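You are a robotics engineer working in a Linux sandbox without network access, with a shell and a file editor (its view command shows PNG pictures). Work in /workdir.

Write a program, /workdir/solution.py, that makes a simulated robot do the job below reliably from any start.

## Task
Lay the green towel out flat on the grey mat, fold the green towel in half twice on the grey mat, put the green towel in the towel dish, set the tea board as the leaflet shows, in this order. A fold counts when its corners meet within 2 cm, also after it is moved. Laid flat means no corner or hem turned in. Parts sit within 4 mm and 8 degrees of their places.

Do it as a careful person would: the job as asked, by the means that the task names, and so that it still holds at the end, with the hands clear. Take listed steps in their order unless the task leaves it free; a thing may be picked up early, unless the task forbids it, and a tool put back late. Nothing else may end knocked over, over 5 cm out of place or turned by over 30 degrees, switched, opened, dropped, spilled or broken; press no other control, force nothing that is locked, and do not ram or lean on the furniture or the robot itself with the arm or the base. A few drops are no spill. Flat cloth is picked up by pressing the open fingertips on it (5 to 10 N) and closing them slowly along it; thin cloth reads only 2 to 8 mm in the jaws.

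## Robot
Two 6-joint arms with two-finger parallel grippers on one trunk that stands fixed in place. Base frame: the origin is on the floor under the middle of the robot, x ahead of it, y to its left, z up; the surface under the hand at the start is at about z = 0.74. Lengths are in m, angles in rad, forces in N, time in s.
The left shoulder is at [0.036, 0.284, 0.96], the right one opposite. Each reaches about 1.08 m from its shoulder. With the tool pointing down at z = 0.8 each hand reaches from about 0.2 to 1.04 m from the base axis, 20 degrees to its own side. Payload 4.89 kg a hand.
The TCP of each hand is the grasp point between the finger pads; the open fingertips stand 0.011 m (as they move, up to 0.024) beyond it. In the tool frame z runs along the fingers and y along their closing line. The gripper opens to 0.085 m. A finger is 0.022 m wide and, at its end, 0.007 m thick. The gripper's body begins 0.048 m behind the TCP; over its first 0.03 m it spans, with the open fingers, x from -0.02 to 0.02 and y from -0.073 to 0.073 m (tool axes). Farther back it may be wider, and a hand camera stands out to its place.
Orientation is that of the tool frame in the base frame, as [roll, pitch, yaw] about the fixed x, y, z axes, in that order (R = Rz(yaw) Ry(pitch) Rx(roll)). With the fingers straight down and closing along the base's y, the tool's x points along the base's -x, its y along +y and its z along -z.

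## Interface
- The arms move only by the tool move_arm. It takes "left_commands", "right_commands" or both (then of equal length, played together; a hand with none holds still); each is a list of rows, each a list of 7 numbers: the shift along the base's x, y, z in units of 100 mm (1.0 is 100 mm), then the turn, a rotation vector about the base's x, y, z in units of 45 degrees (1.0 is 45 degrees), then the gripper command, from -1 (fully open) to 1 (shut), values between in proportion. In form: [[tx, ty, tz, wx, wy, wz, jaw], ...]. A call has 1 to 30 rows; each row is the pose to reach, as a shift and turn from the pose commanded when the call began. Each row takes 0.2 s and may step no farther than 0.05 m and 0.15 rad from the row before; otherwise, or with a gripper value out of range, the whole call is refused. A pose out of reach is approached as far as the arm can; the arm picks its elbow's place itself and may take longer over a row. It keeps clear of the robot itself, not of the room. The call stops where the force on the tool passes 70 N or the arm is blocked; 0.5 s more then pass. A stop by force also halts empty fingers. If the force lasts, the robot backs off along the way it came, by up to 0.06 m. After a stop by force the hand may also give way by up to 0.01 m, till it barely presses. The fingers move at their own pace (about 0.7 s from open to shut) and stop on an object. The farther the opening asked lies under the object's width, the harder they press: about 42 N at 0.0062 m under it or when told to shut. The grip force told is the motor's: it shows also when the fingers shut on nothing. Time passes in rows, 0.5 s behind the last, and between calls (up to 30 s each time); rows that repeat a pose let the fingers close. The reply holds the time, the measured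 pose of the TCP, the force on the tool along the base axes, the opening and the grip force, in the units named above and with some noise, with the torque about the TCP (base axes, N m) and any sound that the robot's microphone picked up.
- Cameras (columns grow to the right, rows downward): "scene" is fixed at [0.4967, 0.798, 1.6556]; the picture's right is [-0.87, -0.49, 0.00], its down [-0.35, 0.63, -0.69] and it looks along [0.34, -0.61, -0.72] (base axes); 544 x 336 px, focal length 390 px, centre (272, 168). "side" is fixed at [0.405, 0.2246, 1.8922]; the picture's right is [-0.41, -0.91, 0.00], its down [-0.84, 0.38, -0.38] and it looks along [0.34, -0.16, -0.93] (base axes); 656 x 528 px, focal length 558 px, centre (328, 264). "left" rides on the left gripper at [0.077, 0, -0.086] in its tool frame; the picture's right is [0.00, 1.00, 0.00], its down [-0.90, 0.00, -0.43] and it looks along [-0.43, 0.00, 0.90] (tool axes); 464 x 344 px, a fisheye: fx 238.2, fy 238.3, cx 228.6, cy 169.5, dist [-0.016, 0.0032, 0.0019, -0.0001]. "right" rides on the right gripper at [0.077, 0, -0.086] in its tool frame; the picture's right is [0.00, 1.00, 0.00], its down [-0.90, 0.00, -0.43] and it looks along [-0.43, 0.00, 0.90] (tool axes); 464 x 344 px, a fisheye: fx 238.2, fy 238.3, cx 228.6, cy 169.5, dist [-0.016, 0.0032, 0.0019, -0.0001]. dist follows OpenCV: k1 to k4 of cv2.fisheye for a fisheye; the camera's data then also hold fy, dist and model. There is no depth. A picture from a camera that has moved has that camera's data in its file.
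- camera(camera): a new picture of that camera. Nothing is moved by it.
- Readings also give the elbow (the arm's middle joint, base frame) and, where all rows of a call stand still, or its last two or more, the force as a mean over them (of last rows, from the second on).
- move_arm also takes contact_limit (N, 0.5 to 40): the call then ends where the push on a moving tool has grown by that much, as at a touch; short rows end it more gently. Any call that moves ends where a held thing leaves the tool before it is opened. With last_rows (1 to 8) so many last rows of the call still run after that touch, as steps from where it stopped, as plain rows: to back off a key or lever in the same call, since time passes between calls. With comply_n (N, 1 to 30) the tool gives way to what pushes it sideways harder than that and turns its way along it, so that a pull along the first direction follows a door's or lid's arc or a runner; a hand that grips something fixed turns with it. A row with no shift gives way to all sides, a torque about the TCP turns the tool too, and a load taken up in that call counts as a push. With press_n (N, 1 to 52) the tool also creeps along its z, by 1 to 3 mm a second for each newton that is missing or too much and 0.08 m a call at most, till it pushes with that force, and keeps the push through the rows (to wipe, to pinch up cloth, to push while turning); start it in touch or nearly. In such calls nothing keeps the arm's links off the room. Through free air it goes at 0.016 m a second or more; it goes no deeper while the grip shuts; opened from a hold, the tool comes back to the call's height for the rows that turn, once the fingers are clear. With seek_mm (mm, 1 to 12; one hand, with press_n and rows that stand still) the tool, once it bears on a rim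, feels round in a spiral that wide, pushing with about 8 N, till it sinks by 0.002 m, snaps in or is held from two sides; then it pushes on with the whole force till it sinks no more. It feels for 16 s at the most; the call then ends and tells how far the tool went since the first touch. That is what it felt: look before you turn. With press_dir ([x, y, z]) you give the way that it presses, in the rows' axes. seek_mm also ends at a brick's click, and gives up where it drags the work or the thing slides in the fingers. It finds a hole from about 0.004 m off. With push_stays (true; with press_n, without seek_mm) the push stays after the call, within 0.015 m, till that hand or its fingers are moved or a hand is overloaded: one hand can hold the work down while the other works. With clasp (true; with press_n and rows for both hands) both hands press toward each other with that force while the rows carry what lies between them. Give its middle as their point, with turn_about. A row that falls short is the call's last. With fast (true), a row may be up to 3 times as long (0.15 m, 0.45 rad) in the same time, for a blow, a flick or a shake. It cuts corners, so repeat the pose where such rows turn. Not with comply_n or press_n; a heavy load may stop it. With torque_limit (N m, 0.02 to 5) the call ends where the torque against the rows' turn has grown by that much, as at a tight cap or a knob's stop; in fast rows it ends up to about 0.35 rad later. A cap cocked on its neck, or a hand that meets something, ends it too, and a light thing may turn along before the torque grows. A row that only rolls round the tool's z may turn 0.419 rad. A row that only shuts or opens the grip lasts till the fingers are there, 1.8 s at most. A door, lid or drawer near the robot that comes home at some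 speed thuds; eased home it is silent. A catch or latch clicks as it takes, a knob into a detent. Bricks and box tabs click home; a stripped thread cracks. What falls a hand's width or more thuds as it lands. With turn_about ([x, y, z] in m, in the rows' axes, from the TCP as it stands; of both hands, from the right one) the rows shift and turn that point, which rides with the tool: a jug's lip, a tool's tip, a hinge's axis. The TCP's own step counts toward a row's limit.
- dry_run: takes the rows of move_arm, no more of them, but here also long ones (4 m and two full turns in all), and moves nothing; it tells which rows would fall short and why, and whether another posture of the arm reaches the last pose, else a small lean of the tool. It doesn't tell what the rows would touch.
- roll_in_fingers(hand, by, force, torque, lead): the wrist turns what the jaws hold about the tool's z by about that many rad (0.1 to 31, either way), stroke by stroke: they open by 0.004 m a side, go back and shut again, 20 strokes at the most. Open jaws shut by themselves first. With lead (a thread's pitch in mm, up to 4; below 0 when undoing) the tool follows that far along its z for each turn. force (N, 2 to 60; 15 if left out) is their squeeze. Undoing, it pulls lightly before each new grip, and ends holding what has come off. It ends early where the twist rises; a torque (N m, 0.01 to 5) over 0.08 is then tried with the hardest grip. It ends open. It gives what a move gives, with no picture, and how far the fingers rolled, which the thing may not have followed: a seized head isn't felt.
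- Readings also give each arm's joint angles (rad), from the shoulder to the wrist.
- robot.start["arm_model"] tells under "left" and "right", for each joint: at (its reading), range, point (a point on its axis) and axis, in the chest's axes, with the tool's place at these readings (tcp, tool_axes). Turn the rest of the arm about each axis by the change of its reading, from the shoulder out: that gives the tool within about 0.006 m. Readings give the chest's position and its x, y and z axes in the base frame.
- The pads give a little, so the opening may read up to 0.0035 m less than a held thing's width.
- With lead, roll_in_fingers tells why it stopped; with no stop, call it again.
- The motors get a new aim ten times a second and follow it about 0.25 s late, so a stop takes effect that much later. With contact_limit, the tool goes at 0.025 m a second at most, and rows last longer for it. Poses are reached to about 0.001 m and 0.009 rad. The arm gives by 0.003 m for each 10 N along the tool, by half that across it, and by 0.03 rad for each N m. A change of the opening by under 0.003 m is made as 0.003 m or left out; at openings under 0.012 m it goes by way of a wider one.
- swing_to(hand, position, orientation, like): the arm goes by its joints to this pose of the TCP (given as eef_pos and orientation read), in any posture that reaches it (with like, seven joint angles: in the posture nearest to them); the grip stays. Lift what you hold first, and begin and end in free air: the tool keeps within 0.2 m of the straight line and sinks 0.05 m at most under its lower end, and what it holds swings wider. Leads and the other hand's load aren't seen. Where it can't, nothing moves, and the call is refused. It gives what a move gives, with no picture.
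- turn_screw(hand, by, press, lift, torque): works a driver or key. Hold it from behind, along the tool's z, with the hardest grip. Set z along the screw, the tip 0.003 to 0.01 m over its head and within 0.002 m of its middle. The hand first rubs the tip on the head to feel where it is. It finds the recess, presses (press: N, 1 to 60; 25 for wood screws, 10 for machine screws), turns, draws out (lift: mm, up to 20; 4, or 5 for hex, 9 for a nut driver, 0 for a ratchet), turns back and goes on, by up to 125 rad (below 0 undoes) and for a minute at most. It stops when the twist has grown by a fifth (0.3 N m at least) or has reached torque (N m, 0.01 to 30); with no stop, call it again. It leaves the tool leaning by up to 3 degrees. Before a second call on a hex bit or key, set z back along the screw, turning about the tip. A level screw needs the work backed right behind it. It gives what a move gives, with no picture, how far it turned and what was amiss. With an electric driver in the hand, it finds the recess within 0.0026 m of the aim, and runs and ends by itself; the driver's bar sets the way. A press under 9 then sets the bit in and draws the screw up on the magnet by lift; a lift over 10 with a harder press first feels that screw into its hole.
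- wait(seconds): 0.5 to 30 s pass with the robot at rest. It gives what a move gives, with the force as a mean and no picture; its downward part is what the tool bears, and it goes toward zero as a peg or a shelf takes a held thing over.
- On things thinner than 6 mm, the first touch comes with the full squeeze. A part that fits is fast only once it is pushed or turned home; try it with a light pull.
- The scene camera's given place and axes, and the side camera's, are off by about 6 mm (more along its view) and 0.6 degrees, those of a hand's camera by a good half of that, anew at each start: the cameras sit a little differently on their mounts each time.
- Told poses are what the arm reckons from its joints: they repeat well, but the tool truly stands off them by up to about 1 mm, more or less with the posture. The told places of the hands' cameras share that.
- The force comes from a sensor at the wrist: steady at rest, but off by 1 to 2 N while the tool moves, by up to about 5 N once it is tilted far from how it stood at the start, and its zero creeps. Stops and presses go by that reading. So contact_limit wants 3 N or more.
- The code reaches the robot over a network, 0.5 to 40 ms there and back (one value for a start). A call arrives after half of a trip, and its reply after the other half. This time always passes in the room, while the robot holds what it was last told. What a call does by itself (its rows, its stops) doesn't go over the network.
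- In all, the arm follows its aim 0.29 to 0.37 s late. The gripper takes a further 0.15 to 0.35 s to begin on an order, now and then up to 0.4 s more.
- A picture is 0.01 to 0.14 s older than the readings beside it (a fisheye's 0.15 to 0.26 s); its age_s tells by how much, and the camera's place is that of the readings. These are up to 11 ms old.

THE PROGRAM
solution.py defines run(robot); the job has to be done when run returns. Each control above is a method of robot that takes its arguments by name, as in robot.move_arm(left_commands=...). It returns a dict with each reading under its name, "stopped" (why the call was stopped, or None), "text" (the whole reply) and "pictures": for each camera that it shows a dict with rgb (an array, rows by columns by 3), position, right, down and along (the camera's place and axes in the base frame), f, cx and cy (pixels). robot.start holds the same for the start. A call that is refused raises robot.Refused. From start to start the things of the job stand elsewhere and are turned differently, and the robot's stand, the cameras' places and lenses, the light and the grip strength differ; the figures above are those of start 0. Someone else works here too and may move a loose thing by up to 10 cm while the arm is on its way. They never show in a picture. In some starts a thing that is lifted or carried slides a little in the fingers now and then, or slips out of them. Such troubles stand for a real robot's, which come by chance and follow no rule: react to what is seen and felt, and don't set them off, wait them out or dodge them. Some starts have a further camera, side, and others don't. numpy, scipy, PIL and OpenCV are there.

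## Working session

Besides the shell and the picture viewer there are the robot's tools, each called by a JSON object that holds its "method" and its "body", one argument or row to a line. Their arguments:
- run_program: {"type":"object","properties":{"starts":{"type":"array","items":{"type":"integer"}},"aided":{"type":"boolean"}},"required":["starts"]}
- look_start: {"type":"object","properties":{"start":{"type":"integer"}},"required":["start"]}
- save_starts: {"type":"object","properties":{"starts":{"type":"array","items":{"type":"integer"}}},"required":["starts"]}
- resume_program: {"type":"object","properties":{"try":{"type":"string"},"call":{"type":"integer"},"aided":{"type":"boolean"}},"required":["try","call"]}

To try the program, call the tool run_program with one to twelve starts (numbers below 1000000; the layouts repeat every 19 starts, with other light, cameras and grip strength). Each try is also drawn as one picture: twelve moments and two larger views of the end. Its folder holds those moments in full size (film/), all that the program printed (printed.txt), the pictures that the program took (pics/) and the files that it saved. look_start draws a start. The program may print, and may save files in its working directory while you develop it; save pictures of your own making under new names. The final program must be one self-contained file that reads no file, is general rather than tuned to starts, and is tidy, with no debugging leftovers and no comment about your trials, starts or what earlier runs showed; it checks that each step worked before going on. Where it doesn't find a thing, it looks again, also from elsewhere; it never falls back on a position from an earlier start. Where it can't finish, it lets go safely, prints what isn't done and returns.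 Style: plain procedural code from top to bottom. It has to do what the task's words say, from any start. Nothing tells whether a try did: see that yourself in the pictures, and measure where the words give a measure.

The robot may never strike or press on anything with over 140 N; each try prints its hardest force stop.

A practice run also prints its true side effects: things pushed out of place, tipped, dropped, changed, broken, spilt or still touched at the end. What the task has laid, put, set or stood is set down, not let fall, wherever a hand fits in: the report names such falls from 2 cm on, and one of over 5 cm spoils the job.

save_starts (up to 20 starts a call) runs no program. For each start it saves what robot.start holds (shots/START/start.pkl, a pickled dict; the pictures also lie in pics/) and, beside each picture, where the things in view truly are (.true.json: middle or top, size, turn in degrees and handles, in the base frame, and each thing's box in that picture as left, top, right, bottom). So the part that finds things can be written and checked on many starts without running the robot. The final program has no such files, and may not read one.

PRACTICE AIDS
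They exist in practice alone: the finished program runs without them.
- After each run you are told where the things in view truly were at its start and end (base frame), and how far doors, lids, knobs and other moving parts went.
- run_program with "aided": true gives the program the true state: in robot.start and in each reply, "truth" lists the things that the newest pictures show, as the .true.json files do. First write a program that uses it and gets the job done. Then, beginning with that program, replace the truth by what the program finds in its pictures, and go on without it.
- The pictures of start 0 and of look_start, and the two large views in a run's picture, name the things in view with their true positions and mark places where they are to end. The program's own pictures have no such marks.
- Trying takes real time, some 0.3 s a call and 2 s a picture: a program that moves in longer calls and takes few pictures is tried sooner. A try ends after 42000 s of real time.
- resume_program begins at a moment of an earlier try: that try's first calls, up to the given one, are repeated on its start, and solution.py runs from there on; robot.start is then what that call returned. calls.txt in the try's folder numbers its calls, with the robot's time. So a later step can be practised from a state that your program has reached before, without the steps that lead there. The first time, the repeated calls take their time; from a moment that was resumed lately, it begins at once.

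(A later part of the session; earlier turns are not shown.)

```bash
cd /workdir; wc -l dev/*.py; cat dev/lib.py
```

```text
   33 dev/dbg.py
   27 dev/e11.py
    9 dev/e12.py
   18 dev/e13.py
   50 dev/fake.py
  354 dev/fl.py
  261 dev/lib.py
   50 dev/off.py
    6 dev/pv.py
  200 dev/see.py
   30 dev/stub.py
   12 dev/sv.py
 1050 total
import numpy as np
import cv2
from scipy import ndimage, optimize
from scipy.spatial.transform import Rotation as Rot

HANDS = ("left", "right")
DOWN = np.diag([-1.0, 1.0, -1.0])
UP = np.array([0.0, 0.0, 1.0])
TOP = 0.741
MAT = 0.42
DISH = 0.205
TOWEL = 0.317
BOARD = (0.176, 0.138)
S = {}


class Trouble(Exception):
    """A step did not go as it should."""


def V(*a):
    return np.array(a, float)


def flat(a):
    return V(np.cos(a), np.sin(a), 0)


def lifted(p, z=0.0):
    return V(p[0], p[1], z)


def angle(v):
    return np.arctan2(v[1], v[0])


def wrap(a):
    return (a + np.pi) % (2 * np.pi) - np.pi


def unit(v):
    v = np.asarray(v, float)
    return v / (np.linalg.norm(v) + 1e-12)


def turn(axis, angle):
    return Rot.from_rotvec(unit(axis) * angle).as_matrix()


def tool(yaw=0.0, lean=0.0, toward=0.0):
    """Fingers down, turned by yaw, then leaned so that they point toward that heading."""
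    return turn([np.sin(toward), -np.cos(toward), 0], lean) @ turn([0, 0, 1], yaw) @ DOWN


def begin(robot):
    S.update(robot=robot, now=robot.start, jaw={}, fix={h: np.zeros(6) for h in HANDS})
    for h in HANDS:
        w = robot.start[h + "_gripper_width"]
        S["jaw"][h] = 0.0 if w < 0.015 else w


def pose(h):
    r = S["now"]
    return np.array(r[h + "_eef_pos"]), Rot.from_euler("xyz", r[h + "_orientation"]).as_matrix()


def note(r):
    S["now"] = r
    return r


def rows_for(h, path):
    p0, R0 = pose(h)
    return [[*((p - p0) / 0.1), *(Rot.from_matrix(R @ R0.T).as_rotvec() / (np.pi / 4)),
             float(np.clip(1 - 2 * w / 0.085, -1, 1))] for p, R, w in path]


def between(h, a, b, t, twist=0.0):
    rv = Rot.from_matrix(b[1] @ a[1].T).as_rotvec()
    return (a[0] + (b[0] - a[0]) * t, Rot.from_rotvec(rv * t).as_matrix() @ a[1] @ turn([0, 0, 1], twist * t),
            a[2] + (b[2] - a[2]) * t)


def unwinding(h, a, b):
    """The whole turn about the tool's z, if any, that keeps the last joint off its stop between two poses."""
    rolls = [links(h, *between(h, a, b, t)[:2])["roll"] for t in np.linspace(0, 1, 9)]
    return np.unwrap(rolls)[-1] - rolls[-1]


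def move(left=None, right=None, step=0.045, spin=0.14, hold=0, **opts):
    """Each hand gets a list of waypoints (p, R, opening); None entries keep the last."""
    goals = {h: g for h, g in (("left", left), ("right", right)) if g is not None}
    goals = {h: (g if isinstance(g, list) else [g]) for h, g in goals.items()}
    last = {h: (*pose(h), S["jaw"][h]) for h in goals}
    paths = {h: [] for h in goals}
    for k in range(max(map(len, goals.values()))):
        nxt, twist, n = {}, {}, 1
        for h, g in goals.items():
            w = tuple(g[min(k, len(g) - 1)]) + (None,) * 3
            nxt[h] = tuple(last[h][i] if w[i] is None else w[i] for i in range(3))
            twist[h] = unwinding(h, last[h], nxt[h])
            turned = between(h, last[h], nxt[h], 0.01, twist[h])[1] @ last[h][1].T
            n = max(n, np.linalg.norm(nxt[h][0] - last[h][0]) / step, 100 * Rot.from_matrix(turned).magnitude() / spin)
        n = int(np.ceil(n))
        for h in goals:
            paths[h] += [between(h, last[h], nxt[h], t, twist[h]) for t in np.arange(1, n + 1) / n]
        last = nxt
    for h in goals:
        paths[h] += [paths[h][-1]] * hold
    for h in goals:
        for p, R, _ in paths[h]:
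            if not feasible(h, p, R, -0.003):
                log("INFEASIBLE", h, p.round(3), {k: np.round(v, 3).tolist() for k, v in links(h, p, R).items() if k not in ("elbow", "across")})
                raise Trouble("a place is out of the " + h + " arm's reach")
    for i in range(0, len(paths[h]), 30):
        r = note(S["robot"].move_arm(**{h + "_commands": rows_for(h, paths[h][i:i + 30]) for h in goals}, **opts))
        for h in goals:
            S["jaw"][h] = paths[h][i:i + 30][-1][2]
        if r["stopped"] and "contact_limit" in opts:
            break
        if r["stopped"] or "out of reach" in r["text"]:
            say("STOPPED")
            raise Trouble(r["stopped"] or "an arm fell short")
    return r


def go(h, *way, **opts):
    return move(**{h: list(way)}, **opts)


def shot(h, name=""):
    return corrected(S["robot"].camera(camera=h)["pictures"][h], S["fix"][h])


def axes(pic):
    return np.array([pic["right"], pic["down"], pic["along"]], float)


def project(pic, P):
    q = (np.asarray(P, float) - pic["position"]) @ axes(pic).T
    if "dist" not in pic:
        return q[..., :2] / np.maximum(q[..., 2:], 1e-6) * pic["f"] + [pic["cx"], pic["cy"]]
    r = np.hypot(q[..., 0], q[..., 1]) + 1e-12
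    t = np.arctan2(r, q[..., 2])
    d = t * (1 + sum(k * t ** (2 * i + 2) for i, k in enumerate(pic["dist"]))) / r
    return q[..., :2] * d[..., None] * [pic["f"], pic["fy"]] + [pic["cx"], pic["cy"]]


def rays(pic, uv):
    m = (np.asarray(uv, float) - [pic["cx"], pic["cy"]]) / [pic["f"], pic.get("fy", pic["f"])]
    if "dist" not in pic:
        q = np.concatenate([m, np.ones_like(m[..., :1])], -1)
    else:
        d = np.linalg.norm(m, axis=-1, keepdims=True) + 1e-12
        t = d
        for _ in range(5):
            t = d / (1 + sum(k * t ** (2 * i + 2) for i, k in enumerate(pic["dist"])))
        q = np.concatenate([m / d * np.sin(t), np.cos(t)], -1)
    q = q @ axes(pic)
    return q / np.linalg.norm(q, axis=-1, keepdims=True)


def on_plane(pic, uv, z):
    d = rays(pic, uv)
    return pic["position"] + d * ((z - pic["position"][2]) / d[..., 2:])


def links(h, p, R):
    """Elbow, forearm end and wrist centre for a tool pose, the reach to spare and the last joint's turn."""
    model = S["robot"].start["arm_model"][h]
    base = np.array(model["point"][0]) + S["robot"].start["chest position"]
    side = 1.0 if h == "right" else -1.0
    wrist = p - 0.242 * R[:, 2]
    d = wrist - base
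    a = np.arctan2(d[1], d[0]) - side * np.arcsin(min(1.0, 0.134 / np.hypot(d[0], d[1])))
    out, across = np.array([np.cos(a), np.sin(a), 0]), np.array([-np.sin(a), np.cos(a), 0])
    u = unit(np.cross(R[:, 2], across))
    end = wrist - 0.1 * u - side * 0.134 * across
    r, z = (end - base) @ out, (end - base)[2]
    far = np.hypot(r, z)
    rise = np.arctan2(z, r) + np.arccos(np.clip((far ** 2 + 0.425 ** 2 - 0.392 ** 2) / (0.85 * far), -1, 1))
    elbow = base + 0.425 * (np.cos(rise) * out + [0, 0, np.sin(rise)])
    bend = np.arctan2(u[2], u @ out) - np.arctan2((end - elbow)[2], (end - elbow) @ out)
    return dict(elbow=elbow, end=end, wrist=wrist, across=side * across, spare=0.817 - far, bend=bend,
                roll=np.arctan2(-R[:, 1] @ u, -R[:, 0] @ u), skew=abs(R[:, 2] @ across))


def feasible(h, p, R, spare=0.015):
    k = links(h, p, R)
    clear = all(k[j][2] > 0.872 or k[j][0] < 0.47 for j in ("end", "wrist"))
    return clear and k["spare"] > spare and k["skew"] < 0.93 and abs(k["roll"]) < 3.0 and k["bend"] < 3.12 - 3 * spare


def width(h):
    return S["now"][h + "_gripper_width"]


def heading(h, p):
    """The direction in which the arm stretches to reach p."""
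    base = np.array(S["robot"].start["arm_model"][h]["point"][0]) + S["robot"].start["chest position"]
    d = (p - base)[:2]
    return angle(d) + (1 if h == "left" else -1) * np.arcsin(0.134 / np.linalg.norm(d))


def point(head, lean, roll=0.0):
    """Fingers leaned from straight down toward a heading, then rolled about their own line."""
    return tool(head, lean, head) @ turn(UP, roll)


def upright(h, p, yaw, level=0.62, spare=0.016):
    """Fingers down and turned by yaw; leaned only as far as the reach needs, up to level about their closing line."""
    out = flat(heading(h, p))
    side = flat(yaw) * (1 if flat(yaw) @ out > 0 else -1)
    for k in np.arange(0, 1.2, 0.02):
        R = turn(np.cross(out, UP), max(0, k - level)) @ tool(yaw, min(k, level), angle(side))
        if links(h, over(p, R, 0.0), R)["spare"] > spare:
            break
    return R


def tip_length(opening):
    """How far the fingertips stand beyond the TCP."""
    return 0.024 - 0.05715 * (1 - np.sqrt(1 - ((opening / 2 - 0.0054) / 0.05715) ** 2))


def fingertips(h):
    p, R = pose(h)
    return p + R[:, 2] * tip_length(min(width(h), 0.085))


def over(p, R, opening):
    """The TCP's place at which the lowest point between the fingertips is at p."""
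    return p - R[:, 2] * tip_length(opening) - R[:, 0] * 0.011 * np.clip(-R[2, 0] * 10, -1, 1)


def resting(p, R, opening=0.0):
    """The waypoint that brings the lower fingertip to p's height."""
    return over(p + UP * abs(R[2, 1]) * (opening / 2 + 0.007), R, opening), R, opening


def tips(h, p, yaw, opening=0.0, tilt=None, level=0.62):
    """The waypoint that brings the fingertips to p; tilt is a further turn as a rotation vector."""
    R = upright(h, p, yaw, level)
    if tilt is not None:
        R = Rot.from_rotvec(tilt).as_matrix() @ R
    return resting(p, R, opening)


def above(h, z):
    """The waypoint straight over the hand at that height or more, drawn in as far as the reach needs."""
    p, R = pose(h)
    p = lifted(p, max(p[2], z))
    while links(h, p, R)["spare"] < 0.005:
        p = p - 0.004 * flat(heading(h, p))
    return (p,)


def wrench(h):
    """The force on the tool, and the torque about the middle between the fingertips."""
    force, torque = (V(*S["now"][h + key]) for key in ("_wrist_force", "_torque"))
    return force, torque - np.cross(fingertips(h) - pose(h)[0], force)
```

```bash
cd /workdir; cat dev/fl.py; cat dev/e11.py
```

```text
def on_mat(x, y, z=0.0):
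    """A place given from the mat's middle, with its height over the mat."""
    return S["mat"] + [x, y, TOP + z]


def survey(name=""):
    """The left hand's view of the whole mat."""
    go("left", above("left", 0.86), (on_mat(-0.08, 0, 0.35), point(0, 0.12), 0.085), hold=2)
    return shot("left", name)


def park_right():
    return [above("right", 0.86), (on_mat(-0.27, -0.36, 0.22), point(0.8, 0.3))]


def locate_mat():
    """Finds the mat, and learns from its edges how both hand cameras sit on their mounts."""
    move(left=above("left", 1.09), right=above("right", 1.12))
    for y in (0.35, 0.1, 0.6):
        go("left", (V(0.72, y, 1.09), point(0, 0.12), 0.085), hold=2)
        pics = [shot("left", "cal")]
        found = find_mat(pics[0], V(0.8, y))
        if found:
            break
    else:
        raise Trouble("the grey mat was not found")
    S["mat"] = found[0]
    for side in (-1, 1):
        go("left", (on_mat(-0.04, -0.05 * side, 0.22), tool(side * 1.5)), hold=2)
        pics.append(shot("left", "cal"))
    S["fix"]["left"], S["mat"], yaw = calibrate(pics, *found)
    go("left", (on_mat(-0.3, 0.15, 0.38), point(-0.1, 0.5)))
    pics = []
    for x, y, z, spin in ((-0.17, -0.16, 0.33, 0.7), (-0.14, -0.15, 0.2, 2.2), (-0.1, -0.2, 0.2, -0.8)):
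        go("right", tips("right", on_mat(x, y, z), spin, 0.085, level=0), hold=2)
        pics.append(shot("right", "cal"))
    S["fix"]["right"] = calibrate(pics, S["mat"], yaw)[0]
    board = find_board(pics[-1], on_mat(-0.1, -0.3))
    S["edge"] = S["mat"][1] - MAT / 2 + 0.015
    if board:
        S["edge"] = max(S["edge"], board[0][1] + abs(V(np.sin(board[1]), np.cos(board[1]))) @ BOARD / 2 + 0.02)


def pinch(jobs, opening, layers=0, force=7, lift=0.03):
    """Pinch up a ridge of flat cloth. A job is the middle between the fingertips, their closing direction and the tool's axes.

    With layers, the finger in that direction stands beside the hem and pushes all layers to the other, which pins them.
    Without, both stand on the cloth and take its top layer.
    """
    rise = {h: 0.0009 * layers for h in jobs}

    def aim(h, w, height=0.0):
        middle, out, R = jobs[h]
        R = turn(np.cross(UP, out), min(0.2, rise[h] / ((w if layers else opening) + 0.007))) @ R
        return over(lifted(middle, TOP + height) + (layers > 0) * out * (w - opening) / 2, R, opening), R, w

    down = dict(press_n=force, press_dir=[0, 0, -1])
    move(**{h: [aim(h, opening, 0.08), aim(h, opening, 0.025)] for h in jobs}, hold=3)
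    free = {h: wrench(h) for h in jobs}
    move(**{h: aim(h, opening, 0.003 + 0.001 * layers) for h in jobs}, contact_limit=6)
    for _ in range(5):
        move(**{h: (None, aim(h, opening)[1]) for h in jobs}, hold=3, **down)
        push = {h: (wrench(h)[0] - free[h][0])[2] for h in jobs}
        share = {h: (free[h][1] - wrench(h)[1]) @ np.cross(UP, jobs[h][1]) / max(2, push[h]) / (opening / 2 + 0.0035) for h in jobs}
        log("   share", *["%s %.2f F%.1f rise%.1f z%.4f lean%.2f" % (h[0], share[h], push[h], rise[h] * 1000, fingertips(h)[2], np.arccos(-pose(h)[1][2, 2])) for h in jobs])
        if all(push[h] > 0.65 * force and abs(share[h]) < 0.55 for h in jobs):
            break
        for h in jobs:
            rise[h] -= 0.0006 * np.clip(share[h], -1, 1) * (push[h] > 0.5 * force)
    for h in jobs: snap(h, "pressed")
    shift = {h: pose(h)[0] - aim(h, opening)[0] for h in jobs}
    move(**{h: [(aim(h, w)[0] + shift[h], *aim(h, w)[1:]) for w in np.linspace(opening, 0, 11)[1:]] for h in jobs}, hold=2, **down)
    move(**{h: above(h, pose(h)[0][2] + lift) for h in jobs})
    log("RESULT", layers, {h[0]: width(h) for h in jobs})
    for h in jobs: snap(h, "lifted")


def grip(h, middle, out, yaw):
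    """A job for pinch, with the fingers as upright as the reach allows."""
    return middle, out, upright(h, lifted(middle, TOP), yaw, spare=0.03)


def holds(h):
    return width(h) > 0.0005


def lift_heap():
    """The right hand pinches the towel just inside its rim, where it lies beside the mat."""
    place = on_mat(0.1, -0.55)
    go("right", above("right", 1.1), (lifted(place, 1.1) + [-0.1, 0.06, 0], tool(0, 0.25), 0.085), hold=2)
    for attempt in range(6):
        mask = towel_mask(shot("right", "heap"), place, 0.25, TOP + 0.01)
        if mask is None:
            raise Trouble("the green towel was not found")
        inner = np.argwhere(ndimage.distance_transform_edt(mask) > 26 + 4 * attempt)[:, ::-1] * 0.001 + place[:2] - 0.25
        found = lifted(inner[np.argmin(inner @ flat(-0.45)[:2])], TOP)
        moved, place = np.linalg.norm(found - place), found
        log("heap", found, moved)
        lean = 0.15
        while lean < 0.5 and (links("right", place, point(-1.1, lean))["end"][1] < S["mat"][1] - 0.66):
            lean += 0.03
        R = point(-1.1, lean)
        while lean < 0.7 and not feasible("right", over(place, R, 0.04), R, 0.03):
            lean += 0.03
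            R = point(-0.6, lean)
        if moved < 0.03 and pose("right")[0][2] < 1.0:
            pinch({"right": (place, R[:, 1], R)}, 0.04, lift=0.1)
            if holds("right"):
                return
        go("right", (place - 0.2 * R[:, 2] + [0, 0.01, 0], R, 0.085), hold=2)
    raise Trouble("the green towel could not be picked up")


def catch_lowest(h, head, lean):
    """The hand takes the lowest tip of the towel that hangs from the other. Gives the length that hung."""
    other = HANDS[h == "left"]
    for attempt in range(4):
        top, pics = fingertips(other), []
        for swing in (-0.5, 0.0, 0.5):
            go(h, (lifted(top, 1.14) - 0.16 * flat(head + swing), point(head + swing, 1.2), 0.07), hold=2 + 12 * (not pics))
            pics.append(shot(h, "hang"))
        tip = hanging_tip(pics, top)
        if tip is None or not holds(other):
            raise Trouble("the towel fell")
        log("TIP", h[0], tip.round(3), "len %.3f" % (top[2] - tip[2]), *([(tip - S["own"][np.argmin(np.linalg.norm(S["own"] - tip, axis=1))]).round(3), "lowest", S["own"][:, 2].min()] if "own" in S else []))
        change = np.clip(top[2] + 1.11 - tip[2], 1.34, 1.55) - top[2]
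        if abs(change) > 0.015:
            go(other, (pose(other)[0] + change * UP,), step=0.03)
            if abs(change) > 0.09:
                continue
            tip = tip + fingertips(other) - top
        aim, slope = tip + 0.008 * UP, lean
        while slope > 1.4 and not feasible(h, aim - 0.1 * unit(point(head, slope)[:, 2] + flat(head)), point(head, slope)):
            slope -= 0.05
        R = point(head, slope)
        go(h, (aim - 0.1 * unit(R[:, 2] + flat(head)), R), (aim - 0.05 * R[:, 2],), (aim - 0.004 * R[:, 2],))
        go(h, (None, None, 0.0)); say("corner")
        if holds(h):
            return fingertips(other)[2] - tip[2]
        snap(h, "missed")
        go(h, (None, None, 0.07), (aim - 0.13 * flat(head),), hold=2)
    raise Trouble("no corner of the hanging towel could be caught")


def hang_from_right():
    go("right", above("right", 1.03), (on_mat(-0.01, -0.45, 0.48), point(0.3, 0.9)),
       (on_mat(-0.07, -0.22, 0.62), point(heading("right", on_mat(-0.07, -0.22)), 1.35)))


def hang_from_left():
    p, R = pose("right")
    high = V(S["mat"][0] - 0.13, 0.6 * S["mat"][1] + 0.01, 1.5)
    move(left=[(lifted(high, 1.3) + [0, 0.04, 0], point(0.0, 1.2, 2.5)), (high, point(0.25, 1.14, 2.85))],
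         right=[(p - 0.1 * R[:, 2] - [0, 0.03, 0],), (lifted(high, 1.14) - 0.18 * flat(0.1), point(0.1, 1.2), 0.07)])


def pass_over(keeper):
    """Both hands come level with the towel slack between them, and the other one lets go."""
    apart = max(0.17, 0.8 * np.linalg.norm(pose("left")[0] - pose("right")[0])) * V(0.15, -0.99, 0)
    if keeper == "left":
        p = on_mat(-0.07, -0.06, 0.5)
        move(left=(p, point(-0.3, 1.5, 1.4)), right=(p + apart, point(0.5, 1.2)))
    else:
        p = on_mat(-0.07, -0.24, 0.58)
        move(left=(p - apart, point(0.0, 1.2, 2.0)), right=(p, point(heading("right", p), 1.35)))
    go(HANDS[keeper == "left"], (None, None, 0.07))
    if keeper == "right":
        p, R = pose("left")
        go("left", (p - 0.1 * R[:, 2],), (on_mat(-0.26, -0.05, 0.4), point(-0.3, 1.2)))


def take_diagonal():
    """Starting from the right hand's hold, the hands take the lowest tip in turn until they hold opposite corners."""
    for _ in range(4):
        catch_lowest("left", -0.3, 2.0)
        pass_over("left")
        hang_from_left()
        if catch_lowest("right", 0.55, 1.7) > 1.17 * TOWEL:
            return
        pass_over("right")
    raise Trouble("the towel did not hang out by a corner")


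def cloth_frame(along, normal, bend):
    """The tool's axes when the cloth leaves the jaws along that line, bent by that much from the fingers."""
    t = V(-np.sin(bend), 0, -np.cos(bend))
    return np.c_[along, normal, np.cross(along, normal)] @ np.c_[t, [0, 1, 0], np.cross(t, [0, 1, 0])].T


def lay_triangle():
    """The towel is laid doubled along its diagonal, its free corners away from the robot; the right hand keeps its corner."""
    (pl, Rl), (pr, Rr) = pose("left"), pose("right")
    span = np.linalg.norm(pl - pr) - 0.01
    along, ahead = flat(1.36), flat(1.36 - np.pi / 2)

    def both(forward, height, pitch, span, rise=0.0):
        p = on_mat(-0.2, -0.22, 0.06 + height) + ahead * forward
        normal = -UP * np.cos(pitch) - ahead * np.sin(pitch)
        return (p + along * span + rise * UP, cloth_frame(-along, -normal, 1.75)), (p, cloth_frame(along, normal, 1.7))

    left, right = both(0.24, 0.26, 0.15, span)
    ways = dict(left=[], right=[])
    for t in (0.25, 0.5, 0.75, 1.0):
        middle = (pl + pr) / 2 * (1 - t) + (left[0] + right[0]) / 2 * t
        half = unit(unit(pl - pr) * (1 - t) + along * t) * span / 2
        ways["left"].append((middle + half, between("left", (pl, Rl, 0), (*left, 0), t)[1]))
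        ways["right"].append((middle - half, between("right", (pr, Rr, 0), (*right, 0), t)[1]))
    move(**ways)
    way = [both(*w, span + 0.02, rise) for *w, rise in
           ((0.24, 0.19, 0.35, 0), (0.17, 0.13, 0.55, 0), (0.02, 0.01, 0.85, 0.03), (0, 0, 0.85, 0.04))]
    move(left=[w[0] for w in way], right=[w[1] for w in way], step=0.03); say("triangle")
    p, R = pose("left")
    go("left", (p - 0.03 * along,), (None, None, 0.05), (None,), (None,), (p - 0.05 * R[:, 2] + 0.06 * UP,))


def take_apex():
    """The left hand pinches the upper one of the triangle's two free corners."""
    for attempt in range(3):
        rim = outline(survey("triangle"), S["mat"])
        if rim is None or not holds("right"):
            break
        apex = max(vertices(rim), key=lambda v: v["p"] @ flat(1.36 - np.pi / 2))
        hem = -apex["before"]
        inward = np.cross(UP, hem)
        middle = apex["p"] - hem * (0.018 + 0.008 * attempt) + inward * (0.031 + 0.004 * attempt)
        yaw = angle(hem) if hem[1] > -0.3 else angle(-hem)
        pinch({"left": grip("left", middle, inward, yaw)}, 0.04)
        if holds("left"):
            return
    raise Trouble("the towel's free corner could not be pinched")


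def lay_sheet():
    """The towel, held by two neighbouring corners, is set down at its far hem and laid toward the robot.

    Where the right hand's reach ends early, the left one goes farther, so that the towel still comes to lie on the mat.
    """
    hang = point(0.68, 1.3, -2.05)
    far = V(S["mat"][0] + 0.125, max(S["edge"], S["mat"][1] - TOWEL / 2) + 0.02, TOP)
    while not feasible("right", far + 0.325 * UP, hang, 0.006):
        far[1 if far[1] > S["edge"] + 0.022 else 0] -= 0.003
    skew = np.clip(4 * (S["mat"][0] + 0.115 - far[0]), 0, 0.25)
    ahead = flat(-skew)

    def both(back, height, span):
        t = np.clip((0.3 - height) / 0.28, 0, 1)
        p = far - back * ahead + height * UP
        return {"left": (p + span * np.cross(UP, ahead) + 0.004 * t * UP, tool(np.pi / 2 - skew, 0.15 + 0.5 * t, -skew)),
                "right": (p, point(0.68, 1.3 - 0.5 * min(1, 1.5 * t), -2.05 + 0.45 * t))}

    def apart():
        return np.linalg.norm((pose("left")[0] - pose("right")[0])[:2])

    move(**{h: [above(h, 1.0), w] for h, w in both(0.09, 0.35, min(TOWEL - 0.06, apart())).items()})
    go("left", (pose("left")[0] + 0.06 * np.cross(UP, ahead),), contact_limit=3.5, step=0.02); say("stretched")
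    span = apart() - 0.006
    log("span", span, far, skew)
    move(**both(0, 0.325, span), step=0.02, hold=7)
    snap("left", "sheet")
    way = [both(back, height, span) for back, height in ((0.005, 0.295), (0.11, 0.19), (0.21, 0.09), (0.275, 0.042), (0.303, 0.028))]
    move(**{h: [w[h] for w in way] for h in HANDS}, step=0.025); say("laid")
    snap("left", "laid")
    rest = {h: resting(lifted(fingertips(h), TOP + 0.006), pose(h)[1], 0.03) for h in HANDS}
    move(**rest, hold=4)
    move(**{h: [(rest[h][0] - 0.035 * unit(lifted(rest[h][1][:, 2])) + 0.01 * UP,)] for h in HANDS}, step=0.015)
    move(left=above("left", 0.95), right=park_right())


def spread_fingers(h, opening, out=None):
    """The fingers open while they press, which smooths the ridge that they held. With out, only that side's finger moves."""
    down = dict(press_n=4, press_dir=[0, 0, -1])
    go(h, (None,), hold=2, **down)
    p = pose(h)[0]
    go(h, *[(p if out is None else p + out * w / 2, None, w) for w in np.linspace(0, opening, 8)[1:]], hold=2, **down)


def flaws(rim, corners):
    """Lengths of the two sides, and how far the outline keeps from the worst corner of its rectangle."""
    blunt = max(np.linalg.norm(rim - c[:2], axis=1).min() for c in corners)
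    return np.linalg.norm(corners[1] - corners[0]), np.linalg.norm(corners[3] - corners[0]), blunt


def fold_one(corners):
    """Both hands lift the towel by its middle line, and draw the two hanging halves over the table's edge onto the mat."""
    ends = {"right": (corners[0] + corners[1]) / 2, "left": (corners[2] + corners[3]) / 2}
    middle, half = (ends["left"] + ends["right"]) / 2, (ends["left"] - ends["right"]) / 2
    half = half - 0.016 * unit(half)
    ahead = unit(np.cross(half, UP))
    sides = {"left": 1, "right": -1}
    pinch({h: grip(h, middle + half * k, ahead, angle(-half)) for h, k in sides.items()}, 0.04)
    if not all(map(holds, HANDS)):
        raise Trouble("the towel's middle line could not be pinched")

    def both(way, opening=0.0):
        return {h: [tips(h, V(S["mat"][0] + x, middle[1] + k * np.linalg.norm(half), TOP + z), -np.pi / 2, opening) for x, z in way]
                for h, k in sides.items()}

    move(**both([(-0.07, 0.17), (-0.29, 0.17), (-0.3, 0.1)]), step=0.04, hold=2)
    move(**both([(-0.19, 0.095), (-0.11, 0.055), (-0.055, 0.018), (-0.04, 0.008)]), step=0.025, hold=1); say("placed")
    move(**both([(-0.037, 0.012)], 0.03), hold=4)
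    move(left=above("left", 0.86), right=park_right())


def fold_two(corners, way):
    """The left hand takes the middle of a short edge, both layers, and lays it over onto the other."""
    depth = 0.048
    start, end = [(corners[0] + corners[1]) / 2, (corners[2] + corners[3]) / 2][::way]
    along = unit(end - start)
    yaw, side = angle(along * way) - np.pi / 2, np.cross(UP, along)
    pinch({"left": grip("left", start + along * (depth / 2 - 0.005), -along, yaw)}, depth + 0.01, 2)
    if width("left") < 0.0015:
        raise Trouble("the towel's end could not be pinched")

    def at(back, height, tilt=0.0, opening=0.0):
        return tips("left", lifted(end - along * back, TOP + height), yaw, opening, side * tilt)

    back = depth + 0.001
    go("left", at(0.235, 0.07), at(0.18, 0.095, 0.15), at(0.12, 0.07, 0.3), at(back + 0.02, 0.035, 0.45), at(back, 0.01, 0.45), step=0.022, hold=1)
    snap("left", "two_placed")
    go("left", at(back, 0.012, 0, 0.06), hold=5)
    snap("left", "two_opened")
    go("left", at(back, 0.009, 0, 0.06), at(-0.02, 0.009, 0, 0.06), step=0.015, hold=1)


def carry(corners, way, dish):
    """The left hand takes all four layers at an open edge and draws the towel into the dish."""
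    depth = 0.045
    start, end = ((corners[0] + corners[3]) / 2, (corners[1] + corners[2]) / 2) if way == 1 else ((corners[0] + corners[1]) / 2, (corners[2] + corners[3]) / 2)
    along = unit(end - start)
    yaw = angle(along) - np.pi / 2
    pinch({"left": grip("left", start + along * (depth / 2 - 0.005), -along, yaw)}, depth + 0.01, 4)
    if width("left") < 0.002:
        raise Trouble("the folded towel could not be pinched")
    goal = lifted(dish, TOP + 0.003) + [0, depth - TOWEL / 4, 0]

    def at(back, height, yaw=0.0):
        return tips("left", goal + [0, back, height], yaw)

    if way == 1:
        go("left", tips("left", lifted(start + along * 0.09, TOP + 0.09), yaw), tips("left", lifted(start + along * 0.11, TOP + 0.15), yaw), at(0.42, 0.15), step=0.03, hold=1)
        go("left", at(0.37, 0.1), at(0.3, 0.05), at(0.22, 0.04), step=0.02, hold=1)
    else:
        here = fingertips("left")
        back = min(0.2, here[1] - goal[1] - 0.06)
        lead = 0.6 * (angle(here - goal - [0, back, 0]) - np.pi / 2)
        go("left", tips("left", here + 0.3 * (goal + [0, back, 0.03] - here), lead), tips("left", here + 0.85 * (goal + [0, back, 0.03] - here), lead), at(back - 0.02, 0.045), step=0.015, hold=1)
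    snap("left", "carried")
    go("left", at(0.1, 0.05), at(0.03, 0.035), at(0, 0.008), step=0.018, hold=1)
    snap("left", "dish_placed")
    spread_fingers("left", 0.05, V(0, -1, 0))
    go("left", above("left", 0.82), (lifted(dish, 0.94) + [-0.03, 0.04, 0], tool(0, 0.35, -0.3), 0.085), hold=2)
    snap("left", "dish")

def run(robot):
    begin(robot)
    way = 1 if which() % 2 == 0 else -1
    try:
        locate_mat()
        lift_heap()
        hang_from_right()
        take_diagonal()
        lay_triangle()
        take_apex()
        lay_sheet()
        rim = outline(survey("flat"), S["mat"])
        c = box(rim)
        a, b, blunt = flaws(rim, c)
        log("FLAT %.3f %.3f blunt %.3f" % (a, b, blunt), (c.mean(0) - S["mat"]).round(3), angle(c[1] - c[0]).round(2))
        if min(a, b) < 0.295 or blunt > 0.025: return
        fold_one(c)
        rim = outline(survey("one"), S["mat"]); c = box(rim); log("ONE", np.round(flaws(rim, c), 3))
        fold_two(c, way)
        pic = survey("two")
        rim = outline(pic, S["mat"]); c = box(rim); log("TWO", np.round(flaws(rim, c), 3))
        go("left", (on_mat(0, -0.3, 0.28), tool(0, 0.3, -0.2)), hold=2)
        dish = find_dish(shot("left", "dishlook"), on_mat(0.05, -0.3))[0]
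        carry(c, way, dish)
    except Trouble as e:
        log("TROUBLE", e); print("trouble", e)
```

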